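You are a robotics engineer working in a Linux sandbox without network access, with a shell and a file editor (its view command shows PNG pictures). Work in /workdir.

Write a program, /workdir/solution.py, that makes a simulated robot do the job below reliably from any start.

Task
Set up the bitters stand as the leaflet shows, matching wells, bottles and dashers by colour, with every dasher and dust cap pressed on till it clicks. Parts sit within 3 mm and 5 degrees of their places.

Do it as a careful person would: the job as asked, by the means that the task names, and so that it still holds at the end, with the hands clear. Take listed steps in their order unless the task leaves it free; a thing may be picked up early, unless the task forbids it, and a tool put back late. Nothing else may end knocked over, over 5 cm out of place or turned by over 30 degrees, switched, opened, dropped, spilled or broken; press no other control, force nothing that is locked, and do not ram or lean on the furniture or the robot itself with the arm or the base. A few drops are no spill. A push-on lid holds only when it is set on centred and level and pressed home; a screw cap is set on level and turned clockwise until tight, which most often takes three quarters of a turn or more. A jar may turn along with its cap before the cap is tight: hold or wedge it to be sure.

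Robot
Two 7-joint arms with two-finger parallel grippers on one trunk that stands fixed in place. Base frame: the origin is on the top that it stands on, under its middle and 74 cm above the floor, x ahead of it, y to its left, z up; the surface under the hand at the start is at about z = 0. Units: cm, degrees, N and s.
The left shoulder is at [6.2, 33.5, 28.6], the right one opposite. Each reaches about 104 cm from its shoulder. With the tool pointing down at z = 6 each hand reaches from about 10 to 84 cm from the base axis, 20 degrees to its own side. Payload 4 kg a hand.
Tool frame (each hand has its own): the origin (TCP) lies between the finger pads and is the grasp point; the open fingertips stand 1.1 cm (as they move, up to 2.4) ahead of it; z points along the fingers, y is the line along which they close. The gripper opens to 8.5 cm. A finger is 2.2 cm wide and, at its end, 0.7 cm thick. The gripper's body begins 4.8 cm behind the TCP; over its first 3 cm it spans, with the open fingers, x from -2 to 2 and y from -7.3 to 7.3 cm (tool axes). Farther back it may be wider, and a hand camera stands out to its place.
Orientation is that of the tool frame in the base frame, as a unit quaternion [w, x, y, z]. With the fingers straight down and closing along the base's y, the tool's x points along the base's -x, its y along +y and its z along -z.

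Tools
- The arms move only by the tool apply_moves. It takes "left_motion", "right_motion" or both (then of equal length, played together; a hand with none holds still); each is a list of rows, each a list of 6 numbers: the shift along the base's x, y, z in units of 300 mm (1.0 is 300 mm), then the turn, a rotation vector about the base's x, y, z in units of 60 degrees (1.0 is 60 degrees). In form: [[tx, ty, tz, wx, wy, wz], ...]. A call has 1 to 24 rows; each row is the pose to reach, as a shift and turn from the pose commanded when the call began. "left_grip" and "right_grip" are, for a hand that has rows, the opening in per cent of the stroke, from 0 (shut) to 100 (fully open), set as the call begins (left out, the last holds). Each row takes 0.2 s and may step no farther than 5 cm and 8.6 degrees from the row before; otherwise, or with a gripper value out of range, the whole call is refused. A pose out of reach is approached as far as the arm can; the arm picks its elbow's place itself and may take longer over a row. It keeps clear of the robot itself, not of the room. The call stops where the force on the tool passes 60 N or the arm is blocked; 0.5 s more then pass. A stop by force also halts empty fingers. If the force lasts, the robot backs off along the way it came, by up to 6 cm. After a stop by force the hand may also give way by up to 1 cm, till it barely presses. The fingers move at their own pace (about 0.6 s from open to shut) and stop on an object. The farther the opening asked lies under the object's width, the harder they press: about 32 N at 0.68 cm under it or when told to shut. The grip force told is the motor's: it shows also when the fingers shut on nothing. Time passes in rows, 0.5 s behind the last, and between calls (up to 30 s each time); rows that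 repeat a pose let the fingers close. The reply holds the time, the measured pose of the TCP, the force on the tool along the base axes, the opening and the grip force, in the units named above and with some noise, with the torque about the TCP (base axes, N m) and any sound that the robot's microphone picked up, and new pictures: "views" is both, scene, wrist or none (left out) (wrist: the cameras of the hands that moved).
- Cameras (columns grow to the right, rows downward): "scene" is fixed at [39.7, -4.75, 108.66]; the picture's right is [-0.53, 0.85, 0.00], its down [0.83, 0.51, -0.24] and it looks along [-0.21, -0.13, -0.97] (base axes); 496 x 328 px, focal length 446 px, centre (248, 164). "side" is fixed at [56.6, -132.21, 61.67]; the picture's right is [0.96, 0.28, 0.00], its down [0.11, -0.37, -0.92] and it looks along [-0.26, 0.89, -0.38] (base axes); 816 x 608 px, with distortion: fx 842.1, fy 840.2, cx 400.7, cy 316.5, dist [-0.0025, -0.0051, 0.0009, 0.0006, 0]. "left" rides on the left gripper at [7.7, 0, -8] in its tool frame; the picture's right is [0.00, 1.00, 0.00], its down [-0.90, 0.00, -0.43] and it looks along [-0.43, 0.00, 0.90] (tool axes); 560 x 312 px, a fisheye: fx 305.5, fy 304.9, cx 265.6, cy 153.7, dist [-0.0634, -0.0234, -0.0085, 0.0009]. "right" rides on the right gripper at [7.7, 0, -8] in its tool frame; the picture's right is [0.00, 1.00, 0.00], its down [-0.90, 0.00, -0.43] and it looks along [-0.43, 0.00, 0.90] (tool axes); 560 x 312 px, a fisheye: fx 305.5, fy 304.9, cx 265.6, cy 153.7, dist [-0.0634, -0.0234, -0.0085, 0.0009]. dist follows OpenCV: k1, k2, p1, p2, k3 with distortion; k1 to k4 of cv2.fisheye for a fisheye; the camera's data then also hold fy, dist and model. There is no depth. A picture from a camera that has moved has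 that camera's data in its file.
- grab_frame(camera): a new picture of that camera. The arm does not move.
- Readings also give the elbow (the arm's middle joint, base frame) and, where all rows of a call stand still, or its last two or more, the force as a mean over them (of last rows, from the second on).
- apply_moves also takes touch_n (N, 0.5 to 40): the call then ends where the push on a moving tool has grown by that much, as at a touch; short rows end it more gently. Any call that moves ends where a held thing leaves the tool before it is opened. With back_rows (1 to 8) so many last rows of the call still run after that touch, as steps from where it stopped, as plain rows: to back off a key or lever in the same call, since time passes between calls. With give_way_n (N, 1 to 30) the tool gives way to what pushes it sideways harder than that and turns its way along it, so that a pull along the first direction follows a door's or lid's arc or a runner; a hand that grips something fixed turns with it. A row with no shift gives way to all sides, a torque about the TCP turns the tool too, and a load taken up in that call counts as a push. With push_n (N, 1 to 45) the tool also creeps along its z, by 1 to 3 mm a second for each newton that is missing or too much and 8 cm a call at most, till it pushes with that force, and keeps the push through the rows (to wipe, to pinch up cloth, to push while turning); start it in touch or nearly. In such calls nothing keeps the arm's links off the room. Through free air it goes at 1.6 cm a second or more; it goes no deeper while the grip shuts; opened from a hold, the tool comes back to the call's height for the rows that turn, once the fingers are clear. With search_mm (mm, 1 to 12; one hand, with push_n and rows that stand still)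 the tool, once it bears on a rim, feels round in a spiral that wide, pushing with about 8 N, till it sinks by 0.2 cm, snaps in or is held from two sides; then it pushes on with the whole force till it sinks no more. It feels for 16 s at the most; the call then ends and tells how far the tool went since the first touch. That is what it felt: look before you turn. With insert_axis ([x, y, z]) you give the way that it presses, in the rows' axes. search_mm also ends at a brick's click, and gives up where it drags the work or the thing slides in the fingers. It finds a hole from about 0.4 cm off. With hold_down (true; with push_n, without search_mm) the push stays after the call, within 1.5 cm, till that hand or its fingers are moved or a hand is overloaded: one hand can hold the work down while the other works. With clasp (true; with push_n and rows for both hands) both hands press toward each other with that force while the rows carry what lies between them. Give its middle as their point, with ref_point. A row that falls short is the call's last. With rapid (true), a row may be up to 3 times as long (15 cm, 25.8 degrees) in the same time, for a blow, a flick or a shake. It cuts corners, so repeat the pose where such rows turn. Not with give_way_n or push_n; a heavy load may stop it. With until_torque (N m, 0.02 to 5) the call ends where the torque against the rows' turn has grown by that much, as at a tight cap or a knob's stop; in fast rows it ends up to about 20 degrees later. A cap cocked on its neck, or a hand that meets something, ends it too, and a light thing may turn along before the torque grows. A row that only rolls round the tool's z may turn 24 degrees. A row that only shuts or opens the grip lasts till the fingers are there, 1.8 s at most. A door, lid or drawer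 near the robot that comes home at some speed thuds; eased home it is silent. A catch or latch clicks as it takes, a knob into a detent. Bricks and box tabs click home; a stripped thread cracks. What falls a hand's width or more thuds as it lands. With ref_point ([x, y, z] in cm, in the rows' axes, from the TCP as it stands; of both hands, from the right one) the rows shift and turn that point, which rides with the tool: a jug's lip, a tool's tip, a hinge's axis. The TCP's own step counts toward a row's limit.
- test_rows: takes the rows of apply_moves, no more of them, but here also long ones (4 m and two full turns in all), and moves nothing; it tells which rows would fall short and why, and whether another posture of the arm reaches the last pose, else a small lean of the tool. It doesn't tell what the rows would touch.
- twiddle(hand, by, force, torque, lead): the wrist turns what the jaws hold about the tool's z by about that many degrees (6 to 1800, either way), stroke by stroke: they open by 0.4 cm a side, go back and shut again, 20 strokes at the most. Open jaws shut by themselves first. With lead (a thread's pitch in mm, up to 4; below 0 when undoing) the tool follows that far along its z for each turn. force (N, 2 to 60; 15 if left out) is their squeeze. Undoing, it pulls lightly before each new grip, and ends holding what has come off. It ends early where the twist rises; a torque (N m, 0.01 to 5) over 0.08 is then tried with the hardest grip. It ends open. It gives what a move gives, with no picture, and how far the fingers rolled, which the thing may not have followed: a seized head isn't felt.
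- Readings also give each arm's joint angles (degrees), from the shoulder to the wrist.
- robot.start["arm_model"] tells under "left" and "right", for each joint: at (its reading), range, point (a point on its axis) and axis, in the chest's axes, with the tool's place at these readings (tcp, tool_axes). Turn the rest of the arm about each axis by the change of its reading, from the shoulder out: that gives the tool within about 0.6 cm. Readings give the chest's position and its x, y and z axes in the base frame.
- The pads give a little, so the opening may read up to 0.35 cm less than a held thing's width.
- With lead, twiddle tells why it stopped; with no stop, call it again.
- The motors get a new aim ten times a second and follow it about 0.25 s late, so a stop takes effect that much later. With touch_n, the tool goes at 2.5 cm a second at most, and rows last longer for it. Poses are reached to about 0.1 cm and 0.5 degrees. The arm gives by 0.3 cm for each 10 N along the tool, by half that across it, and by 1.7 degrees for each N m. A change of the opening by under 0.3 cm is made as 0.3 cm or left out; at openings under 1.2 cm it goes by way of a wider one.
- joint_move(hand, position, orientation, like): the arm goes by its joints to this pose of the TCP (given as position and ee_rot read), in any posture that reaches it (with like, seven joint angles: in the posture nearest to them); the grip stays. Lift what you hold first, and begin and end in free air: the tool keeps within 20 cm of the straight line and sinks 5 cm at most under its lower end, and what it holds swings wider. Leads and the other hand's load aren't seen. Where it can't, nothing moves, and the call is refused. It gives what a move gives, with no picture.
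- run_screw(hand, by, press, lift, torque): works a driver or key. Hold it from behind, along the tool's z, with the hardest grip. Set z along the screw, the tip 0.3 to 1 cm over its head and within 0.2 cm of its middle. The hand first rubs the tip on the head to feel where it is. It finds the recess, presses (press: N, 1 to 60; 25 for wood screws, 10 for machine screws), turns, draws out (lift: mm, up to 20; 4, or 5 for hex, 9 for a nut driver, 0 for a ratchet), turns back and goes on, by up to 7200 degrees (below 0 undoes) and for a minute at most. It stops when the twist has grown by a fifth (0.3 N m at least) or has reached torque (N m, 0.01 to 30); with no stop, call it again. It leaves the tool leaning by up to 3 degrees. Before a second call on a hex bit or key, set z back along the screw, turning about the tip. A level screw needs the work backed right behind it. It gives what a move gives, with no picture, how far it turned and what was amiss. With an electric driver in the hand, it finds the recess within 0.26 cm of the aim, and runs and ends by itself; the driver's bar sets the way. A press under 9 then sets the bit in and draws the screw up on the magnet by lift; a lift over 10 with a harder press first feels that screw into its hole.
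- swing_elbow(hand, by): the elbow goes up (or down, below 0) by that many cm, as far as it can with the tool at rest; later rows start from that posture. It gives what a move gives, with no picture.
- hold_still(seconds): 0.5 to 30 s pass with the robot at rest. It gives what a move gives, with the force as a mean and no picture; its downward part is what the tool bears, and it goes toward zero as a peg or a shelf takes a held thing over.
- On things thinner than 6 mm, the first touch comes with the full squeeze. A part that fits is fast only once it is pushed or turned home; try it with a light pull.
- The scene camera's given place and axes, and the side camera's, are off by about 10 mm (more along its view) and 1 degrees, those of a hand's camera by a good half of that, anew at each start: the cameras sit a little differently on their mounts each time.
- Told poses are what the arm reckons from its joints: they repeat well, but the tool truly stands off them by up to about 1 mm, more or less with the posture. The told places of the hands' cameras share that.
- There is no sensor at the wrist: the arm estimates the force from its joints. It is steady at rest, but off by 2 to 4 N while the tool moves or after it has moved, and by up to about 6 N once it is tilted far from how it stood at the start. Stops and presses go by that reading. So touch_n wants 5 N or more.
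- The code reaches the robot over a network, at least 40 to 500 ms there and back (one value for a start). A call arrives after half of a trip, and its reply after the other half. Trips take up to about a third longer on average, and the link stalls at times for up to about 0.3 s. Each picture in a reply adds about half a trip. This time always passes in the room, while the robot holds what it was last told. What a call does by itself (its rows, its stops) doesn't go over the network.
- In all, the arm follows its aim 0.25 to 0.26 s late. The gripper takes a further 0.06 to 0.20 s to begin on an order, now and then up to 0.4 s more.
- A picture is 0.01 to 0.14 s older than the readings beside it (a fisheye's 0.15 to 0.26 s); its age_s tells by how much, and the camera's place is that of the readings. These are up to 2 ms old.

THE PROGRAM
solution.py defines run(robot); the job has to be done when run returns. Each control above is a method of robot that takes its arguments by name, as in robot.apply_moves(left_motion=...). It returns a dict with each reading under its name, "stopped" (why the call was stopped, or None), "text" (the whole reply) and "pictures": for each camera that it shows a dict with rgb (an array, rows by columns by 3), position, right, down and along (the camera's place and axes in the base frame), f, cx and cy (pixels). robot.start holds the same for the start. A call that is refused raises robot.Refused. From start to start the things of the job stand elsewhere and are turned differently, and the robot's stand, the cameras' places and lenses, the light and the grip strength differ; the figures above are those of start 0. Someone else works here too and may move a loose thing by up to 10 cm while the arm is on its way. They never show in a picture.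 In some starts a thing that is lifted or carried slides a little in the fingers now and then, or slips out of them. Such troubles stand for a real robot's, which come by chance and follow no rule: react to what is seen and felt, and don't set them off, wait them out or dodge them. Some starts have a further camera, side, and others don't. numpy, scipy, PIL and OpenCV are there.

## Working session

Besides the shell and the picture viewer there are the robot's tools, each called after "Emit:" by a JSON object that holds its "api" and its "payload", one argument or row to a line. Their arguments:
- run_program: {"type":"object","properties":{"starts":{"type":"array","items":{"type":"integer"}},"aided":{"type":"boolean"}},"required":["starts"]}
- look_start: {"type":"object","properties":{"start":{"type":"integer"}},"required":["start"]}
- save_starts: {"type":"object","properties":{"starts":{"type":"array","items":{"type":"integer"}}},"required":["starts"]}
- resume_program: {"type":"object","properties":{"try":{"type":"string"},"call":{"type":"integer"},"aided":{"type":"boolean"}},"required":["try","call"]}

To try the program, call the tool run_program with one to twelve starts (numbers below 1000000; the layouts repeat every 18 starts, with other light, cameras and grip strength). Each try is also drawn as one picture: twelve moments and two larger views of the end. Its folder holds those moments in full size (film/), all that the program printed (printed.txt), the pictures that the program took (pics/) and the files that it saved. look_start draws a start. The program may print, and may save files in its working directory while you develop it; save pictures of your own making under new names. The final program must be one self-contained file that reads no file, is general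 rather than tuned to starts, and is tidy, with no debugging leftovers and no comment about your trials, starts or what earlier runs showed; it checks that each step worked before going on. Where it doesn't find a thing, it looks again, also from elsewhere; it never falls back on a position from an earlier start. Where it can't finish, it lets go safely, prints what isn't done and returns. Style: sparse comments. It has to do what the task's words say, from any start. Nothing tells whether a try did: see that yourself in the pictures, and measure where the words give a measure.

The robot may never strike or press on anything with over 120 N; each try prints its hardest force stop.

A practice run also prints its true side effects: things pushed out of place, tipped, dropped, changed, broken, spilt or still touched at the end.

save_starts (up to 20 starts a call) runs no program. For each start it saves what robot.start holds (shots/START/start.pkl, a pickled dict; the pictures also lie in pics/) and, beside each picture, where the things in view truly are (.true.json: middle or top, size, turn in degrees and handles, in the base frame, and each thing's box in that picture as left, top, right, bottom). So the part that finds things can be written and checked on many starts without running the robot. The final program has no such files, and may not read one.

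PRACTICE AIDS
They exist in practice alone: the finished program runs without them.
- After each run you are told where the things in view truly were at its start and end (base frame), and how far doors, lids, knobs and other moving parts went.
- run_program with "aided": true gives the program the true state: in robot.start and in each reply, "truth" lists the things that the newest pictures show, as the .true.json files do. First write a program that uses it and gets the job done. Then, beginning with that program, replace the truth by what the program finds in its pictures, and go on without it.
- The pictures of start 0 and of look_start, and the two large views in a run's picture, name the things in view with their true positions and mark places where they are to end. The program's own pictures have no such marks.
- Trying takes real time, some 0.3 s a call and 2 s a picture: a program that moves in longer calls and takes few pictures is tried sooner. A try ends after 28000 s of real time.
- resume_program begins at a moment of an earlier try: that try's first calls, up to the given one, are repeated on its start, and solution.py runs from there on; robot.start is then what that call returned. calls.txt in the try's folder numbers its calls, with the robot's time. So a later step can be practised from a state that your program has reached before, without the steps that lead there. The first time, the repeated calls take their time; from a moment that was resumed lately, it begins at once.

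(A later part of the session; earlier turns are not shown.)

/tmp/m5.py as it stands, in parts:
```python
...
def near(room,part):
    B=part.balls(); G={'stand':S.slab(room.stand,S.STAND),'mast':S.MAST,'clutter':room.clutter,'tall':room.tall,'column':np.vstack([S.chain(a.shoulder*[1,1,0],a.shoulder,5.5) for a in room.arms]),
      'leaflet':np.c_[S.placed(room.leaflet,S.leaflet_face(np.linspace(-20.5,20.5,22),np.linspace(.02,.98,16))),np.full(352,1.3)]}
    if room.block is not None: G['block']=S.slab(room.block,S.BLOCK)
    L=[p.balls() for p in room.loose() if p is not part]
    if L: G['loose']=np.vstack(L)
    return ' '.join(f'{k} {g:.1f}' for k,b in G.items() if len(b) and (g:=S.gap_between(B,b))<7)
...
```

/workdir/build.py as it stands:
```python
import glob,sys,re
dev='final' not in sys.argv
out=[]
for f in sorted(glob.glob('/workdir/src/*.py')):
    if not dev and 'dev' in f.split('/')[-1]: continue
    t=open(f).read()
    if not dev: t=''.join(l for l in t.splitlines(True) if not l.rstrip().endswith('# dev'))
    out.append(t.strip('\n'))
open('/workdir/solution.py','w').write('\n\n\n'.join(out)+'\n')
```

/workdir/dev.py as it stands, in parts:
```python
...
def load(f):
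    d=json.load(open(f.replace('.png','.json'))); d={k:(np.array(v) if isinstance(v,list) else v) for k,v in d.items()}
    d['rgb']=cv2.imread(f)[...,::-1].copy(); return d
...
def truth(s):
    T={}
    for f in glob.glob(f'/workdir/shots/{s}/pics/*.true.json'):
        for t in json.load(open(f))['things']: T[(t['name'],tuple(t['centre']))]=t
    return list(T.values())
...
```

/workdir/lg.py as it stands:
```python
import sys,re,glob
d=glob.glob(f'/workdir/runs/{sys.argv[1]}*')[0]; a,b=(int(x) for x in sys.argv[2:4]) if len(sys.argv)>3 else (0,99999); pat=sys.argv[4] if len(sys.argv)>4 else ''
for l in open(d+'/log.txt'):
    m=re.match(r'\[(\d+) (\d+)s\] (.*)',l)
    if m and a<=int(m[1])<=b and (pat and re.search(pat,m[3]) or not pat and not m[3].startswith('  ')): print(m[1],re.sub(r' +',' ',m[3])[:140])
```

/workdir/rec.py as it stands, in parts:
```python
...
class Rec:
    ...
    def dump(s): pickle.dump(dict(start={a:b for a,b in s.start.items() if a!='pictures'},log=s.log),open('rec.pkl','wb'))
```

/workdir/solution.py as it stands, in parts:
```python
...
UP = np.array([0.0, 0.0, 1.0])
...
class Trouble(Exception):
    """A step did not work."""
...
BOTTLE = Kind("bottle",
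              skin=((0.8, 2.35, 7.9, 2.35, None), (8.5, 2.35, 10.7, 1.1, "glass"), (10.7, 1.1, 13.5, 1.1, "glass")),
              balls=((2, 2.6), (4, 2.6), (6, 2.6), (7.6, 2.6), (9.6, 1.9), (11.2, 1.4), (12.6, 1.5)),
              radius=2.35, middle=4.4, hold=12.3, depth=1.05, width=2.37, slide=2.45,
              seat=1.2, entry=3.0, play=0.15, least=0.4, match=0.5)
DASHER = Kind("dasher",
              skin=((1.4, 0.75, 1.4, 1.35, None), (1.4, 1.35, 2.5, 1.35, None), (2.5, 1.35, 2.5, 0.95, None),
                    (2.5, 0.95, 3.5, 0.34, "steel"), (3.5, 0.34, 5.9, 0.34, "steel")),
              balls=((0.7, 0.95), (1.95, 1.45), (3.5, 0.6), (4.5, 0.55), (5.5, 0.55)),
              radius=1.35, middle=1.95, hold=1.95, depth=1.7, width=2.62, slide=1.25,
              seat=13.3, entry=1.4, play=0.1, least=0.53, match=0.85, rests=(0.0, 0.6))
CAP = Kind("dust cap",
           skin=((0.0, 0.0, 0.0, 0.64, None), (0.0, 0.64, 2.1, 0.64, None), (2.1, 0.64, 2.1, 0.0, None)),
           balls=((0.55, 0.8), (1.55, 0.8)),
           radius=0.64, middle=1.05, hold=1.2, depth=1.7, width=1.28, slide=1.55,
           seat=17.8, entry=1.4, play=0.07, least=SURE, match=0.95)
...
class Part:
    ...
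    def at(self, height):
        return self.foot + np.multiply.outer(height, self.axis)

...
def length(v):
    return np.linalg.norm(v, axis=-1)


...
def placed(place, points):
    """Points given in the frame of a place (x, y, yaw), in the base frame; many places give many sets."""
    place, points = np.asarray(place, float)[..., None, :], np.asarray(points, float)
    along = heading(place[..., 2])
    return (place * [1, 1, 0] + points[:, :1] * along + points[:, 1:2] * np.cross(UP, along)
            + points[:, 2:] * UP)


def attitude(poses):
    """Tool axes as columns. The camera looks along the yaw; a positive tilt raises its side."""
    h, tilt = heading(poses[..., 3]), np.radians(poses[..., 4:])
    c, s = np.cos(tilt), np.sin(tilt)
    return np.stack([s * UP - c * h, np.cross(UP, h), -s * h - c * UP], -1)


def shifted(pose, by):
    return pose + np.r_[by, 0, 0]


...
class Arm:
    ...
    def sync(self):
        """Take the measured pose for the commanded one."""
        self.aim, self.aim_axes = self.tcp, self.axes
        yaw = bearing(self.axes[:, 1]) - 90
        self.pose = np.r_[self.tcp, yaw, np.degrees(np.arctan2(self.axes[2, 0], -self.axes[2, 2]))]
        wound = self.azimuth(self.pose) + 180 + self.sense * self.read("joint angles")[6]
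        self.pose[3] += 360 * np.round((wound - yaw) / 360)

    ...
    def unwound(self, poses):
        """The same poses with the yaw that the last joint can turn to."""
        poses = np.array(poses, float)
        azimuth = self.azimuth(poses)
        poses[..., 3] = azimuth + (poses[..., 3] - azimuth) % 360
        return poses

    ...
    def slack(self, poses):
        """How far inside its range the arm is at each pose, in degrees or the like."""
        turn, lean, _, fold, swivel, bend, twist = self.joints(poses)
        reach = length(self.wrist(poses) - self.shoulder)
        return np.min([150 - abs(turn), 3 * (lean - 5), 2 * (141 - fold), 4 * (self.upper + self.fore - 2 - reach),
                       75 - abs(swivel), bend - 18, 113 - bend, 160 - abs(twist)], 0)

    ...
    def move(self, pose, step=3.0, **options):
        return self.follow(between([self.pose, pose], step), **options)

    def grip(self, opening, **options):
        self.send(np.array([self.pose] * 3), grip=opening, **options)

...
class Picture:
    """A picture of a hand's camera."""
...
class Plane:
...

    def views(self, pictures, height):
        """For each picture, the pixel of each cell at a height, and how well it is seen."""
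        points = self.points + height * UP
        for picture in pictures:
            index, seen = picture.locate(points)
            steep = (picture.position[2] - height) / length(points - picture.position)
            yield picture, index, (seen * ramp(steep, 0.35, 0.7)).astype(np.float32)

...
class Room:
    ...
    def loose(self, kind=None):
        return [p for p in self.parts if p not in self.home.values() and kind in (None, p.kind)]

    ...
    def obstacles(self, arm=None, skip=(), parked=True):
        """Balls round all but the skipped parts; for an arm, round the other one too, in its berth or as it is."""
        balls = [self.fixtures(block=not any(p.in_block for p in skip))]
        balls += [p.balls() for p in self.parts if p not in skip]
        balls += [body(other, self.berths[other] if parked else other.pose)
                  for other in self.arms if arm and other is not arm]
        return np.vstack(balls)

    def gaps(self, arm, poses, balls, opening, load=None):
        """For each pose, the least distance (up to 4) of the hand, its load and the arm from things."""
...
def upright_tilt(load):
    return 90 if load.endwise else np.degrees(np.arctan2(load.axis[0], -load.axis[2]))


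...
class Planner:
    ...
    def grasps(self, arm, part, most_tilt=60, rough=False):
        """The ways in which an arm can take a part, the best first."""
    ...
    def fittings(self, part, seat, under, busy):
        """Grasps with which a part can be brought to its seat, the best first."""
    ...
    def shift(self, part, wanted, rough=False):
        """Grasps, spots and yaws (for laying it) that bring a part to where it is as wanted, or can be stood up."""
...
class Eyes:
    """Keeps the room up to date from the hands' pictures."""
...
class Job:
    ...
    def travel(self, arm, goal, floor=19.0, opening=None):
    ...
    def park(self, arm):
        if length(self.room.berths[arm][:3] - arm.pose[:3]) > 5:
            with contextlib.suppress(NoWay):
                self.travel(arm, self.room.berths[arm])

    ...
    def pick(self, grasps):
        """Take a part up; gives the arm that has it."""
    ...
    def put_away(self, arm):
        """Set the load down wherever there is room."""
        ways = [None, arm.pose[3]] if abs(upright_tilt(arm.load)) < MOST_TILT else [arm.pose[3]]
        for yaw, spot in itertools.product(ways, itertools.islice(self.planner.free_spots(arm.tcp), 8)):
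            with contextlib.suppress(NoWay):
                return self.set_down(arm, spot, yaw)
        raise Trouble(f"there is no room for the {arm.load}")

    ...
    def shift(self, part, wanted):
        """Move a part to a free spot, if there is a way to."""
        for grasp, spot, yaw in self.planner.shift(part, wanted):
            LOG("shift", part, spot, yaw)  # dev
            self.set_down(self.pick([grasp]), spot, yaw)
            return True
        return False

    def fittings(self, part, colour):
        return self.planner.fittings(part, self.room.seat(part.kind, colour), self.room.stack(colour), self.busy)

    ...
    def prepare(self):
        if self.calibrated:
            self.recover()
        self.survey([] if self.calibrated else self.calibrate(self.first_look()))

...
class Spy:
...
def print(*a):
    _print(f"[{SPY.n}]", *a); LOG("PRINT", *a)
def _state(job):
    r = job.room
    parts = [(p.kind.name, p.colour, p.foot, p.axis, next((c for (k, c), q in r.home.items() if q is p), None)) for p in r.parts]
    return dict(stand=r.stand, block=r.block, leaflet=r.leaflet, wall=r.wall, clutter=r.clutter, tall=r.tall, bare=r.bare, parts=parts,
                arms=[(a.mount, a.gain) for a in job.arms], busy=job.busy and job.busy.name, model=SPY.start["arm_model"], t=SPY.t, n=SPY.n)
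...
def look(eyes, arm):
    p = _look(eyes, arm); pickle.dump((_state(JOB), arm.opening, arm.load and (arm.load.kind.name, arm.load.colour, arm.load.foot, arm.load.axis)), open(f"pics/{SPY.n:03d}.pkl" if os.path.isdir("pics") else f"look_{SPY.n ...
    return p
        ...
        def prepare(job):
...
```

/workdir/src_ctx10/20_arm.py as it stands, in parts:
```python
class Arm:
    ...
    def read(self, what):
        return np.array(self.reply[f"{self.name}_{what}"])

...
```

```bash
cd /workdir && python3 lg.py 052_start241 299 560 | grep -v -E "feel|check" | cut -c1-130 | sed -n '1,12p;38,70p'; python3 lg.py 052_start241 400 530 feel | sed -n '1,6p;34,42p' | cut -c1-100
```

```text
299 PRINT The red dasher was pressed firmly, but no click was heard.
309 pick green dasher left [ 16. -8.5 3.7 180. 0. ] 4.8 10.0
310 track green dasher [-0.12 -0.05 -0. ] 0.63 0.77
313 track green dasher [ 0.02 0.02 -0.05] 0.62 0.72
314 grip 2.69 25.7 [ 0.05 -0.01 3.72]
320 load [-0.04 -0.01 -0.01] -0.0 0.81 2.69
320 track green bottle [-0.07 0.01 0.08] 0.38 0.76
322 load [-0. -0.01 0.01] 0.0 0.88 2.69
322 track green bottle [0.03 0.03 0.06] 0.45 0.7
326 press 20 [-2.4 0. 14.6] 17.11 0
327 apply_moves heard: snap
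327 press 23 [-2.3 1.9 18. ] 17.0 1
414 set down 0.013659861804199647 -1.7
421 pick yellow dasher left [ 1. -13.1 3.6 150. 0. ] 4.8 11.1
422 track yellow dasher [-0.08 0.14 -0. ] 0.68 0.74
425 track yellow dasher [ 0.04 -0.02 -0.03] 0.5 0.69
426 grip 2.65 26.1 [0.08 0.03 3.67]
432 load [-0.06 0.02 -0.01] 0.0 0.81 2.65
432 track yellow bottle [-0.06 0.02 0.08] 0.27 0.77
434 load [ 0.01 -0.01 0.02] 0.0 0.84 2.65
434 track yellow bottle [ 0.03 -0.01 0.06] 0.4 0.75
438 press 20 [-0.8 1.7 12.8] 17.09 0
439 apply_moves heard: snap
439 press 23 [-1.2 1.9 21.4] 16.98 1
443 track yellow dasher [-0.1 0.25 0.02] 0.59 0.74
443 shift purple dasher [17. 11. 0.] None
455 pick purple dasher right [ 18.6 5. 2.7 240.3 -45. ] 4.8 5.8
456 track purple dasher [-0.56 0.31 -0.01] 0.69 0.81
460 track purple dasher [ 0.05 0.03 -0.05] 0.63 0.64
461 grip 2.69 25.4 [-1.29 0.03 3.16]
471 load [-0.02 0.02 -0.02] 0.0 0.5 2.69
474 set down 0.017306128262286613 0.5
482 pick purple dasher right [ 16.6 11. 3.6 360. -15. ] 4.8 10.3
483 track purple dasher [ 0.03 -0.12 -0.01] 0.81 0.85
486 track purple dasher [ 0.01 -0.01 -0. ] 0.78 0.84
487 grip 2.69 25.8 [0.52 0.09 3.54]
493 load [0.02 0.08 0.01] -0.0 0.81 2.69
493 track purple bottle [0.06 0.02 0.03] 0.42 0.75
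495 load [-0.04 -0.01 -0.04] 0.0 0.82 2.69
495 track purple bottle [-0.01 0.02 0.02] 0.46 0.76
499 apply_moves heard: snap
499 press 20 [ 0.9 -1.2 17.4] 16.89 1
503 track purple dasher [-0.05 0.02 -0.03] 0.83 0.89
508 pick black dust cap right [ 51.6 -16.2 2.9 345. 0. ] 3.5 11.0
509 track black dust cap [-0.03 -0.03 -0. ] 0.79 0.98
437 feel [0. 0.] dz 0.11 [ 0.5 0.3 -1.1] [-0.01 -0.02]
498 feel [0. 0.] dz 0.18 [ 2.6 0.3 -0.7] [ 0.04 -0.03]
524 feel [0. 0.] dz 0.59 [-1.1 0.7 0.4] [0.06 0.09]
```

```bash
cd /workdir && python3 lg.py 052_start241 509 690 | grep -v -E "check" | cut -c1-120 | head -60
```

```text
509 track black dust cap [-0.03 -0.03 -0. ] 0.79 0.98
512 track black dust cap [ 0.01 -0.03 -0.02] 0.42 0.78
512 bore [0.78 0.88 5.95]
512 bore [ 0.96 0.84 55.01]
513 grip 1.32 25.4 [-0.01 -0.03 2.93]
519 load [-0.04 0.01 0.2 ] -0.0 0.36 1.07
519 track red dasher [ 0.02 0.06 -0.01] 0.6 0.85
521 load [0.02 0.01 0.01] 0.0 0.33 1.07
521 track red dasher [ 0.02 -0.02 -0.01] 0.67 0.79
524 feel [0. 0.] dz 0.59 [-1.1 0.7 0.4] [0.06 0.09]
525 press 20 [-1.3 -0.6 12.8] 21.49 0
526 press 23 [-2.2 -0.8 19.1] 21.48 0
527 press 26 [-2.6 -0.5 24.5] 21.48 0
528 PRINT Setback: the black dust cap did not go in.
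536 load [-0.04 0. -0.04] 0.0 0.0 1.07
540 set down -0.7790482628017683 -0.8
577 fit_stand [ 31.66 -3.4 265.96] 828 0.85
577 block [ 22.4 -16.9 90. ] 0.71197367
577 stock 12 
580 pick black dust cap left [ 43.7 -19.3 2.9 180. 0. ] 3.5 11.1
581 track black dust cap [-0.13 -0.04 -0. ] 0.83 0.98
584 track black dust cap [ 0. 0. -0.05] 0.86 0.77
584 bore [0.79 0.69 5.73]
584 bore [ 0.96 0.59 76.57]
585 grip 1.32 26.3 [0. 0.01 2.94]
591 load [-0.04 -0.01 0.02] -0.0 0.94 1.32
591 track red dasher [-0.16 0.02 0.02] 0.74 0.75
593 load [ 0. -0. 0.05] -0.0 0.82 1.32
593 track red dasher [-0.01 0.01 -0.01] 0.81 0.75
596 feel [0. 0.] dz 0.04 [1.2 0.2 0.7] [0.03 0.04]
597 apply_moves heard: snap
597 press 20 [-1.9 2.5 12.2] 20.72 1
601 track black dust cap [-0.03 0.11 -0.03] 0.8 0.95
606 pick black dust cap left [ 28.7 -24.3 2.9 210. 0. ] 3.5 10.7
607 track black dust cap [-0.12 -0.04 -0. ] 0.78 0.98
610 track black dust cap [-0.01 0. -0.08] 0.85 0.86
610 bore [0.79 0.53 9.01]
610 bore [ 0.96 0.68 74.74]
612 grip 1.28 26.1 [-0.05 0. 2.95]
618 load [-0.03 0.03 0.03] -0.0 0.94 1.28
618 track green dasher [ 0.01 -0.02 0.01] 0.84 0.7
620 load [ 0.01 -0.04 0.02] -0.0 0.82 1.28
620 track green dasher [-0.01 0.02 -0. ] 0.84 0.67
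623 feel [0. 0.] dz -0.02 [-1. -0.5 -0.2] [ 0.03 -0.02]
624 apply_moves heard: snap
624 press 20 [-1.6 -0.3 12.5] 20.68 1
628 track black dust cap [-0.02 0.1 -0.03] 0.87 0.9
633 pick black dust cap left [ 38.9 -14.1 2.9 180. 0. ] 3.5 9.5
634 track black dust cap [-0.1 -0.01 -0. ] 0.83 0.98
637 track black dust cap [ 0.01 -0. -0.09] 0.8 0.75
637 bore [0.8 0.83 6.34]
637 bore [ 0.96 0.61 82.08]
639 grip 1.32 25.7 [-0.04 -0.01 2.92]
645 load [-0.04 0. 0.01] 0.0 0.94 1.32
645 track yellow dasher [-0.02 0.02 -0. ] 0.71 0.68
647 load [0.01 0.01 0.03] 0.0 0.67 1.32
647 track yellow dasher [-0.02 -0.04 -0.01] 0.77 0.65
650 feel [0. 0.] dz 0.02 [ 0. -0.9 -0.4] [ 0.02 -0.04]
651 press 20 [ 1. 0.7 12.8] 20.76 0
652 apply_moves heard: snap
```

```bash
cd /workdir && cat > scen/onblock.py <<'E'
def _drop(job, part, rng):
    room = job.room
    G = [g for arm in job.arms for g in job.planner.grasps(arm, part, 30) if g.pose[4] <= 0]
    G.sort(key=lambda g: -g.merit - 3 * (g.arm.name == "right"))
    arm = job.pick(G); load = arm.load
    for _ in range(400):
        spot = placed(room.block, [[rng.uniform(-10, 10), rng.uniform(-2.6, 2.6), 0]])[0]
        tilt = upright_tilt(load) + rng.choice([0, 45, 60, -45, -60], p=[.12, .22, .22, .22, .22])
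        pose = np.r_[0, 0, 0, rng.uniform(0, 360), tilt]
        pose[:3] = spot + (2.5 + load.kind.middle) * UP - attitude(pose) @ load.centre
        pose = arm.unwound(pose)
        if abs(tilt) < 62 and arm.slack(pose) > 3 and room.gaps(arm, np.array([pose, shifted(pose, 5 * UP)]), room.obstacles(arm), load.width + 1.6).min() > 0.1: break
    else: return job.put_away(arm)
    job.travel(arm, shifted(pose, 5 * UP), floor=0); arm.move(pose, 1.0)
    arm.load = None; arm.grip(load.width + 1.6, pressing=True); arm.grip(load.width + 1.6, pressing=True); arm.move(shifted(pose, 7 * UP), 1.5)
    return spot
def _truth(name, near):
    T = [t for t in getattr(SPY, "truth", []) if name in t["name"]]
    t = min(T, key=lambda t: length(np.array(t["centre"][:2]) - near[:2]), default=None)
    return t and (t["centre"], t.get("tilt"))
_look2 = Eyes.look
def look2(eyes, arm):
    r = eyes.robot.grab_frame(camera=arm.name)
    seen = r.get("truth") or []
    SPY.truth = list(seen) + [t for t in getattr(SPY, "truth", []) if all(t["name"] != s["name"] for s in seen)]
    p = Picture(arm, r["pictures"][arm.name])
    pickle.dump((_state(JOB), arm.opening, arm.load and (arm.load.kind.name, arm.load.colour, arm.load.foot, arm.load.axis)), open(f"pics/{SPY.n:03d}.pkl" if os.path.isdir("pics") else f"look_{SPY.n:03d}.pkl", "wb"))
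    return p
Eyes.look = look2
def work(job):
    rng, room = np.random.default_rng(int(time.time())), job.room
    job.prepare()
    odd = lambda: [p for p in room.loose() if p.kind is not BOTTLE and not job.fittings(p, "green")]
    for kind in (DASHER, CAP, DASHER, CAP):
        try:
            parts = [p for p in room.loose(kind) if p.upright and job.fittings(p, "green")]
            part = parts[rng.integers(len(parts))]
            spot = _drop(job, part, rng)
            if spot is None: continue
        except (Trouble, Rethink) as e:
            print("drop failed", e); [a.sync() for a in job.arms]; job.prepare(); continue
        job.prepare(); name = str(part) if kind is DASHER else "dust cap"
        mine = lambda: min((p for p in room.loose(kind) if p.colour == part.colour), key=lambda p: length(p.centre - spot), default=None)
        p = mine()
        print("DROPPED", name, len(room.parts), p and (p.at(kind.height / 2).round(1).tolist(), p.axis.round(1).tolist()), "true", _truth(name, spot))
        for n in range(5):
            try:
                p = mine()
                if len(room.parts) < 12 or p is None: raise Trouble("missing")
                if not job.shift(p, lambda m: job.fittings(m, "green")): raise Trouble("no way")
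                print("  taken"); break
            except Rethink: pass
            except Trouble as e:
                print("  ", e); [a.sync() for a in job.arms]; job.prepare()
        else: return print("  GAVE UP")
Job.work = work
Job.finish = lambda job: [job.park(a) for a in job.arms]
E
cp scen/onblock.py src/95_dev_scenario.py && python3 build.py && python3 -m py_compile solution.py && ./py -c "
import pickle,glob
T=pickle.load(open(glob.glob('/workdir/runs/01[456]_start*/truth.pkl')[0],'rb')); print(T[0])" | cut -c1-300
```

```text
{'name': 'bitters stand', 'centre': [36.4, -9.4, 2.1], 'size': [29.6, 7.4, 4.2], 'yaw': -102.0, 'tilt': 0, 'foot_top_z': [0.0, 4.2]}
```

Emit:
{"api": "run_program", "payload": {
  "starts": [7,3,5],
  "aided": true
}}

```text
start 7: the program ran to its end; ended at 0 s after 1 calls; force stops 0; side effects: none; picture: runs/053_start7/film.png
truly, at the start (base frame, cm): bitters stand middle [31.6, -3.4, 2.1], turned -94.0 degrees; red bitters bottle middle [8.6, 9.1, 6.8], turned -8.0 degrees; green bitters bottle middle [31.4, 35.1, 6.8], turned -18.0 degrees; yellow bitters bottle middle [20.6, 30.7, 6.8], turned 70.0 degrees; purple bitters bottle middle [27.2, 19.2, 6.8], turned 111.0 degrees; red dasher middle [22.3, -19.9, 3.6], turned 90.0 degrees; dust cap middle [38.9, -14.1, 1.1], turned -127.0 degrees; green dasher middle [15.9, -8.5, 3.0], turned 96.0 degrees; dust cap middle [28.6, -24.4, 1.1], turned -123.0 degrees; yellow dasher middle [13.8, -28.1, 1.3], turned -97.0 degrees; dust cap middle [51.4, -16.2, 1.1], turned 70.0 degrees; purple dasher middle [13.3, -15.4, 3.0], turned -148.0 degrees; dust cap middle [43.6, -19.3, 1.1], turned 83.0 degrees; leaflet middle [49.7, 15.1, 13.3], turned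 -91.0 degrees; drying block middle [22.3, -17.0, 1.0], turned -90.0 degrees; nozzle middle [36.3, -48.6, 2.5], turned 172.0 degrees
truly, at the end (base frame, cm): bitters stand middle [31.6, -3.4, 2.1], turned -94.0 degrees; red bitters bottle middle [8.6, 9.1, 6.8], turned -8.0 degrees; green bitters bottle middle [31.4, 35.1, 6.8], turned -18.0 degrees; yellow bitters bottle middle [20.6, 30.7, 6.8], turned 70.0 degrees; purple bitters bottle middle [27.2, 19.2, 6.8], turned 111.0 degrees; red dasher middle [22.3, -19.9, 3.6], turned 90.0 degrees; dust cap middle [38.9, -14.1, 1.1], turned -127.0 degrees; green dasher middle [15.9, -8.5, 3.0], turned 96.0 degrees; dust cap middle [28.6, -24.4, 1.1], turned -123.0 degrees; yellow dasher middle [13.8, -28.1, 1.3], turned -97.0 degrees; dust cap middle [51.4, -16.2, 1.1], turned 70.0 degrees; purple dasher middle [13.3, -15.4, 3.0], turned -148.0 degrees; dust cap middle [43.6, -19.3, 1.1], turned 83.0 degrees; leaflet middle [49.7, 15.1, 13.3], turned -91.0 degrees; drying block middle [22.3, -17.0, 1.0], turned -90.0 degrees; nozzle middle [36.3, -48.6, 2.5], turned 172.0 degrees
[1] CRASH KeyError(<<run_path>.Arm object at 0x7fb563e01be0>) [('run', 1970), ('run', 1904), ('<lambda>', 2032), ('park', 1550)]
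[1] end: home 0, sim 0s real 1s cpu 0s

start 3: the program ran to its end; ended at 0 s after 1 calls; force stops 0; side effects: none; picture: runs/053_start3/film.png
truly, at the start (base frame, cm): bitters stand middle [32.0, -3.2, 2.1], turned -88.0 degrees; red bitters bottle middle [12.8, 13.1, 6.8], turned 125.0 degrees; green bitters bottle middle [26.7, 33.0, 6.8], turned 97.0 degrees; yellow bitters bottle middle [8.5, 24.3, 6.8], turned -171.0 degrees; purple bitters bottle middle [39.3, 19.9, 6.8], turned -46.0 degrees; red dasher middle [29.1, -22.8, 3.0], turned -155.0 degrees; dust cap middle [41.7, -18.9, 1.1], turned 123.0 degrees; green dasher middle [21.3, -9.8, 3.0], turned 75.0 degrees; dust cap middle [39.3, -36.8, 1.1], turned -154.0 degrees; yellow dasher middle [30.4, -34.9, 1.3], turned -91.0 degrees; dust cap middle [51.2, -22.6, 1.1], turned -123.0 degrees; purple dasher middle [16.1, -18.4, 3.0], turned 147.0 degrees; dust cap middle [37.4, -27.3, 1.1], turned -175.0 degrees; leaflet middle [58.5, 3.0, 13.3], turned -95.0 degrees; drying block middle [22.3, -27.0, 1.0], turned -90.0 degrees; nozzle middle [36.3, -58.6, 2.5], turned 172.0 degrees
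truly, at the end (base frame, cm): bitters stand middle [32.0, -3.2, 2.1], turned -88.0 degrees; red bitters bottle middle [12.8, 13.1, 6.8], turned 125.0 degrees; green bitters bottle middle [26.7, 33.0, 6.8], turned 97.0 degrees; yellow bitters bottle middle [8.5, 24.3, 6.8], turned -171.0 degrees; purple bitters bottle middle [39.3, 19.9, 6.8], turned -46.0 degrees; red dasher middle [29.1, -22.8, 3.0], turned -155.0 degrees; dust cap middle [41.7, -18.9, 1.1], turned 123.0 degrees; green dasher middle [21.3, -9.8, 3.0], turned 75.0 degrees; dust cap middle [39.3, -36.8, 1.1], turned -154.0 degrees; yellow dasher middle [30.4, -34.9, 1.3], turned -91.0 degrees; dust cap middle [51.2, -22.6, 1.1], turned -123.0 degrees; purple dasher middle [16.1, -18.4, 3.0], turned 147.0 degrees; dust cap middle [37.4, -27.3, 1.1], turned -175.0 degrees; leaflet middle [58.5, 3.0, 13.3], turned -95.0 degrees; drying block middle [22.3, -27.0, 1.0], turned -90.0 degrees; nozzle middle [36.3, -58.6, 2.5], turned 172.0 degrees
[1] CRASH KeyError(<<run_path>.Arm object at 0x7f154e1e5be0>) [('run', 1970), ('run', 1904), ('<lambda>', 2032), ('park', 1550)]
[1] end: home 0, sim 0s real 1s cpu 1s

start 5: the program ran to its end; ended at 0 s after 1 calls; force stops 0; side effects: none; picture: runs/053_start5/film.png
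truly, at the start (base frame, cm): bitters stand middle [39.4, 5.3, 2.1], turned -88.0 degrees; red bitters bottle middle [15.6, 29.6, 6.8], turned -131.0 degrees; green bitters bottle middle [32.8, 44.6, 6.8], turned -107.0 degrees; yellow bitters bottle middle [24.2, 38.2, 6.8], turned -70.0 degrees; purple bitters bottle middle [27.2, 16.2, 6.8], turned 5.0 degrees; red dasher middle [12.4, -10.7, 3.0], turned 161.0 degrees; dust cap middle [40.9, -22.3, 1.1], turned 98.0 degrees; green dasher middle [29.2, -7.1, 3.0], turned 142.0 degrees; dust cap middle [30.1, -15.6, 1.1], turned 93.0 degrees; yellow dasher middle [13.4, -21.2, 3.0], turned -20.0 degrees; dust cap middle [35.9, -21.6, 1.1], turned -171.0 degrees; purple dasher middle [30.6, -0.1, 3.0], turned -82.0 degrees; dust cap middle [48.1, -20.5, 1.1], turned 171.0 degrees; leaflet middle [59.3, 8.4, 13.3], turned -85.0 degrees; drying block middle [22.3, -17.0, 1.0], turned -90.0 degrees; nozzle middle [36.3, -48.6, 2.5], turned 172.0 degrees
truly, at the end (base frame, cm): bitters stand middle [39.4, 5.3, 2.1], turned -88.0 degrees; red bitters bottle middle [15.6, 29.6, 6.8], turned -131.0 degrees; green bitters bottle middle [32.8, 44.6, 6.8], turned -107.0 degrees; yellow bitters bottle middle [24.2, 38.2, 6.8], turned -70.0 degrees; purple bitters bottle middle [27.2, 16.2, 6.8], turned 5.0 degrees; red dasher middle [12.4, -10.7, 3.0], turned 161.0 degrees; dust cap middle [40.9, -22.3, 1.1], turned 98.0 degrees; green dasher middle [29.2, -7.1, 3.0], turned 142.0 degrees; dust cap middle [30.1, -15.6, 1.1], turned 93.0 degrees; yellow dasher middle [13.4, -21.2, 3.0], turned -20.0 degrees; dust cap middle [35.9, -21.6, 1.1], turned -171.0 degrees; purple dasher middle [30.6, -0.1, 3.0], turned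 -82.0 degrees; dust cap middle [48.1, -20.5, 1.1], turned 171.0 degrees; leaflet middle [59.3, 8.4, 13.3], turned -85.0 degrees; drying block middle [22.3, -17.0, 1.0], turned -90.0 degrees; nozzle middle [36.3, -48.6, 2.5], turned 172.0 degrees
[1] CRASH KeyError(<<run_path>.Arm object at 0x7f45b81edbe0>) [('run', 1970), ('run', 1904), ('<lambda>', 2032), ('park', 1550)]
[1] end: home 0, sim 0s real 1s cpu 1s
```

```bash
cd /workdir && ls && ls src scen && cat build.py && cat scen/onblock.py && tail -30 runs/053_start7/log.txt
```

```text
__pycache__
build.py
dev.py
exp.py
final_v1.py.bak
final_v3.py.bak
lg.py
motion.py
mounts.pkl
off.py
pics
py
rec.py
resume.txt
runs
scen
shots
solution.py
src
src_ctx10
src_ctx6
src_ctx7
src_ctx8
start0
sub.py
v
scen:
bottledrops.py
drops.py
drops2.py
flip.py
onblock.py
rough.py
topple.py

src:
10_base.py
20_arm.py
30_picture.py
35_fixtures.py
37_parts.py
40_room.py
45_routes.py
50_plans.py
55_eyes.py
60_job.py
90_dev.py
95_dev_scenario.py
import glob,sys,re
dev='final' not in sys.argv
out=[]
for f in sorted(glob.glob('/workdir/src/*.py')):
    if not dev and 'dev' in f.split('/')[-1]: continue
    t=open(f).read()
    if not dev: t=''.join(l for l in t.splitlines(True) if not l.rstrip().endswith('# dev'))
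    out.append(t.strip('\n'))
open('/workdir/solution.py','w').write('\n\n\n'.join(out)+'\n')
def _drop(job, part, rng):
    room = job.room
    G = [g for arm in job.arms for g in job.planner.grasps(arm, part, 30) if g.pose[4] <= 0]
    G.sort(key=lambda g: -g.merit - 3 * (g.arm.name == "right"))
    arm = job.pick(G); load = arm.load
    for _ in range(400):
        spot = placed(room.block, [[rng.uniform(-10, 10), rng.uniform(-2.6, 2.6), 0]])[0]
        tilt = upright_tilt(load) + rng.choice([0, 45, 60, -45, -60], p=[.12, .22, .22, .22, .22])
        pose = np.r_[0, 0, 0, rng.uniform(0, 360), tilt]
        pose[:3] = spot + (2.5 + load.kind.middle) * UP - attitude(pose) @ load.centre
        pose = arm.unwound(pose)
        if abs(tilt) < 62 and arm.slack(pose) > 3 and room.gaps(arm, np.array([pose, shifted(pose, 5 * UP)]), room.obstacles(arm), load.width + 1.6).min() > 0.1: break
    else: return job.put_away(arm)
    job.travel(arm, shifted(pose, 5 * UP), floor=0); arm.move(pose, 1.0)
    arm.load = None; arm.grip(load.width + 1.6, pressing=True); arm.grip(load.width + 1.6, pressing=True); arm.move(shifted(pose, 7 * UP), 1.5)
    return spot
def _truth(name, near):
    T = [t for t in getattr(SPY, "truth", []) if name in t["name"]]
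    t = min(T, key=lambda t: length(np.array(t["centre"][:2]) - near[:2]), default=None)
    return t and (t["centre"], t.get("tilt"))
_look2 = Eyes.look
def look2(eyes, arm):
    r = eyes.robot.grab_frame(camera=arm.name)
    seen = r.get("truth") or []
    SPY.truth = list(seen) + [t for t in getattr(SPY, "truth", []) if all(t["name"] != s["name"] for s in seen)]
    p = Picture(arm, r["pictures"][arm.name])
    pickle.dump((_state(JOB), arm.opening, arm.load and (arm.load.kind.name, arm.load.colour, arm.load.foot, arm.load.axis)), open(f"pics/{SPY.n:03d}.pkl" if os.path.isdir("pics") else f"look_{SPY.n:03d}.pkl", "wb"))
    return p
Eyes.look = look2
def work(job):
    rng, room = np.random.default_rng(int(time.time())), job.room
    job.prepare()
    odd = lambda: [p for p in room.loose() if p.kind is not BOTTLE and not job.fittings(p, "green")]
    for kind in (DASHER, CAP, DASHER, CAP):
        try:
            parts = [p for p in room.loose(kind) if p.upright and job.fittings(p, "green")]
            part = parts[rng.integers(len(parts))]
            spot = _drop(job, part, rng)
            if spot is None: continue
        except (Trouble, Rethink) as e:
            print("drop failed", e); [a.sync() for a in job.arms]; job.prepare(); continue
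        job.prepare(); name = str(part) if kind is DASHER else "dust cap"
        mine = lambda: min((p for p in room.loose(kind) if p.colour == part.colour), key=lambda p: length(p.centre - spot), default=None)
        p = mine()
        print("DROPPED", name, len(room.parts), p and (p.at(kind.height / 2).round(1).tolist(), p.axis.round(1).tolist()), "true", _truth(name, spot))
        for n in range(5):
            try:
                p = mine()
                if len(room.parts) < 12 or p is None: raise Trouble("missing")
                if not job.shift(p, lambda m: job.fittings(m, "green")): raise Trouble("no way")
                print("  taken"); break
            except Rethink: pass
            except Trouble as e:
                print("  ", e); [a.sync() for a in job.arms]; job.prepare()
        else: return print("  GAVE UP")
Job.work = work
Job.finish = lambda job: [job.park(a) for a in job.arms]
    ~~~~~~~~~~~^^
  File "solution.py", line 1850, in prepare
    self.survey([] if self.calibrated else self.calibrate(self.first_look()))
                                                          ~~~~~~~~~~~~~~~^^
  File "solution.py", line 1572, in first_look
    pictures = [self.eyes.look(arm) for arm in self.arms]
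                ~~~~~~~~~~~~~~^^^^^
  File "solution.py", line 2000, in look2
    SPY.truth = list(seen) + [t for t in getattr(SPY, "truth", []) if all(t["name"] != s["name"] for s in seen)]
                                         ~~~~~~~^^^^^^^^^^^^^^^^^^
TypeError: 'function' object is not iterable

During handling of the above exception, another exception occurred:

Traceback (most recent call last):
  File "solution.py", line 1970, in run
    try: _run(SPY)
         ~~~~^^^^^
  File "solution.py", line 1904, in run
    job.finish()
    ~~~~~~~~~~^^
  File "solution.py", line 2032, in <lambda>
    Job.finish = lambda job: [job.park(a) for a in job.arms]
                              ~~~~~~~~^^^
  File "solution.py", line 1550, in park
    if length(self.room.berths[arm][:3] - arm.pose[:3]) > 5:
              ~~~~~~~~~~~~~~~~^^^^^
KeyError: <<run_path>.Arm object at 0x7fb563e01be0>

[1 0s] PRINT end: home 0, sim 0s real 1s cpu 0s
```

```bash
cd /workdir && sed -i 's/getattr(SPY, "truth", \[\])/_TRUTH/g; s/SPY.truth = list(seen)/_TRUTH[:] = list(seen)/' scen/onblock.py && sed -i '1i _TRUTH = []' scen/onblock.py && cp scen/onblock.py src/95_dev_scenario.py && python3 build.py && cat src/90_dev.py && ./py - <<'E'
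import json,glob
f=sorted(glob.glob('/workdir/shots/*/pics/*right.true.json')+glob.glob('/workdir/shots/*/*right.true.json'))[:1]
print(f)
if f: print(open(f[0]).read()[:900])
E
```

```text
import pickle, time, traceback, os, glob, copy
np.set_printoptions(precision=2, suppress=True, linewidth=200)
class Spy:
    def __init__(s, robot):
        s.r, s.n, s.t, s.Refused = robot, 0, 0.0, robot.Refused
        s.start = robot.start
    def __getattr__(s, name):
        f = getattr(s.r, name)
        def call(**k):
            s.n += 1
            r = f(**k); s.t = r.get("t", s.t)
            odd = [l for l in r["text"].splitlines() if l.startswith("heard") or "leant" in l]
            if name == "apply_moves" and JOB.room.wall is not None:
                for a in JOB.arms:
                    d = JOB.room.wall[1] - np.dot(r[a.name + "_elbow"], JOB.room.wall[0])
                    if d < 3 and a.name + "_motion" in k: LOG("elbow near wall", a.name, r[a.name + "_elbow"], round(d, 1))
            if r.get("stopped") and "as much as was asked" not in r["stopped"]: odd.append(r["stopped"])
            if odd and name != "test_rows": LOG(name, *odd)
            if name == "test_rows" and "fall short" in r["text"]: LOG("test_rows", r["text"][:150].replace("\n", " "))
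            return r
        return call
def LOG(*a):
    with open("log.txt", "a") as f: _print(f"[{SPY.n} {SPY.t:.0f}s]", *a, file=f)
_print = print
def print(*a):
    _print(f"[{SPY.n}]", *a); LOG("PRINT", *a)
def _state(job):
    r = job.room
    parts = [(p.kind.name, p.colour, p.foot, p.axis, next((c for (k, c), q in r.home.items() if q is p), None)) for p in r.parts]
    return dict(stand=r.stand, block=r.block, leaflet=r.leaflet, wall=r.wall, clutter=r.clutter, tall=r.tall, bare=r.bare, parts=parts,
                arms=[(a.mount, a.gain) for a in job.arms], busy=job.busy and job.busy.name, model=SPY.start["arm_model"], t=SPY.t, n=SPY.n)
_step, _look, _run = Job.step, Eyes.look, run
def step(job, kind):
    pickle.dump(_state(job), open(f"state_{SPY.n:04d}.pkl", "wb")); t0 = time.process_time()
    _step(job, kind)
Job.step = step
def look(eyes, arm):
    p = _look(eyes, arm); pickle.dump((_state(JOB), arm.opening, arm.load and (arm.load.kind.name, arm.load.colour, arm.load.foot, arm.load.axis)), open(f"pics/{SPY.n:03d}.pkl" if os.path.isdir("pics") else f"look_{SPY.n:03d}.pkl", "wb"))
    return p
Eyes.look = look
_init = Job.__init__
def init(job, robot):
    global JOB; JOB = job; _init(job, robot)
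Job.__init__ = init
def run(robot):
    global SPY; SPY = Spy(robot); t0 = time.time()
    if robot.start["t"] > 1:
        st = pickle.load(open(open("/workdir/resume.txt").read().strip(), "rb")); SPY.n = st["n"]
        SPY.start = dict(SPY.hold_still(seconds=0.5), arm_model=st["model"])
        _prepare = Job.prepare
        def prepare(job):
            if job.calibrated: return _prepare(job)
            job.calibrated = True
            r = job.room; K = {k.name: k for k in KINDS}
            for k in "stand block leaflet wall clutter bare tall".split(): setattr(r, k, st.get(k, r.tall))
            for kind, colour, foot, axis, well in st["parts"]:
                r.parts.append(Part(K[kind], colour, foot, axis))
                if well: r.home[K[kind], well] = r.parts[-1]; r.pressed.add((K[kind], well))
            for a, (m, g) in zip(job.arms, st["arms"]):
                a.mount, a.gain = m, g
                if a.name == st["busy"]: job.busy = a
            r.settle_arms()
        Job.prepare = prepare
    try: _run(SPY)
    except Exception as e:
        print("CRASH", repr(e), [(f.name, f.lineno) for f in traceback.extract_tb(e.__traceback__)][-5:]); LOG(traceback.format_exc())
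    print(f"end: home {len(JOB.room.home)}, sim {SPY.t:.0f}s real {time.time() - t0:.0f}s cpu {time.process_time():.0f}s")
['/workdir/shots/0/pics/000_right.true.json']
{"time_s": 0.0, "things": [{"name": "bitters stand", "centre": [27.5, -4.1, 2.1], "size": [29.6, 7.4, 4.2], "yaw": -44.0, "tilt": 0, "foot_top_z": [0.0, 4.2], "box": [404, -93, 563, 111]}, {"name": "red bitters bottle", "centre": [7.2, -8.4, 6.8], "size": [4.7, 4.7, 13.5], "yaw": -96.0, "tilt": 0, "foot_top_z": [0.0, 13.5], "box": [442, -98, 511, -34]}, {"name": "green bitters bottle", "centre": [11.7, 20.4, 6.8], "size": [4.7, 4.7, 13.5], "yaw": 31.0, "tilt": 0, "foot_top_z": [0.0, 13.5]}, {"name": "yellow bitters bottle", "centre": [1.3, 13.4, 6.8], "size": [4.7, 4.7, 13.5], "yaw": 135.0, "tilt": 0, "foot_top_z": [0.0, 13.5]}, {"name": "purple bitters bottle", "centre": [10.0, 0.2, 6.8], "size": [4.7, 4.7, 13.5], "yaw": -137.0, "tilt": 0, "foot_top_z": [0.0, 13.5], "box": [475, -71, 519, -20]}, {"name": "red dasher", "centre": [32.5, -21.8, 3.0], "size": [2.7, 2.7, 5.9], "yaw": 101.0, 
```

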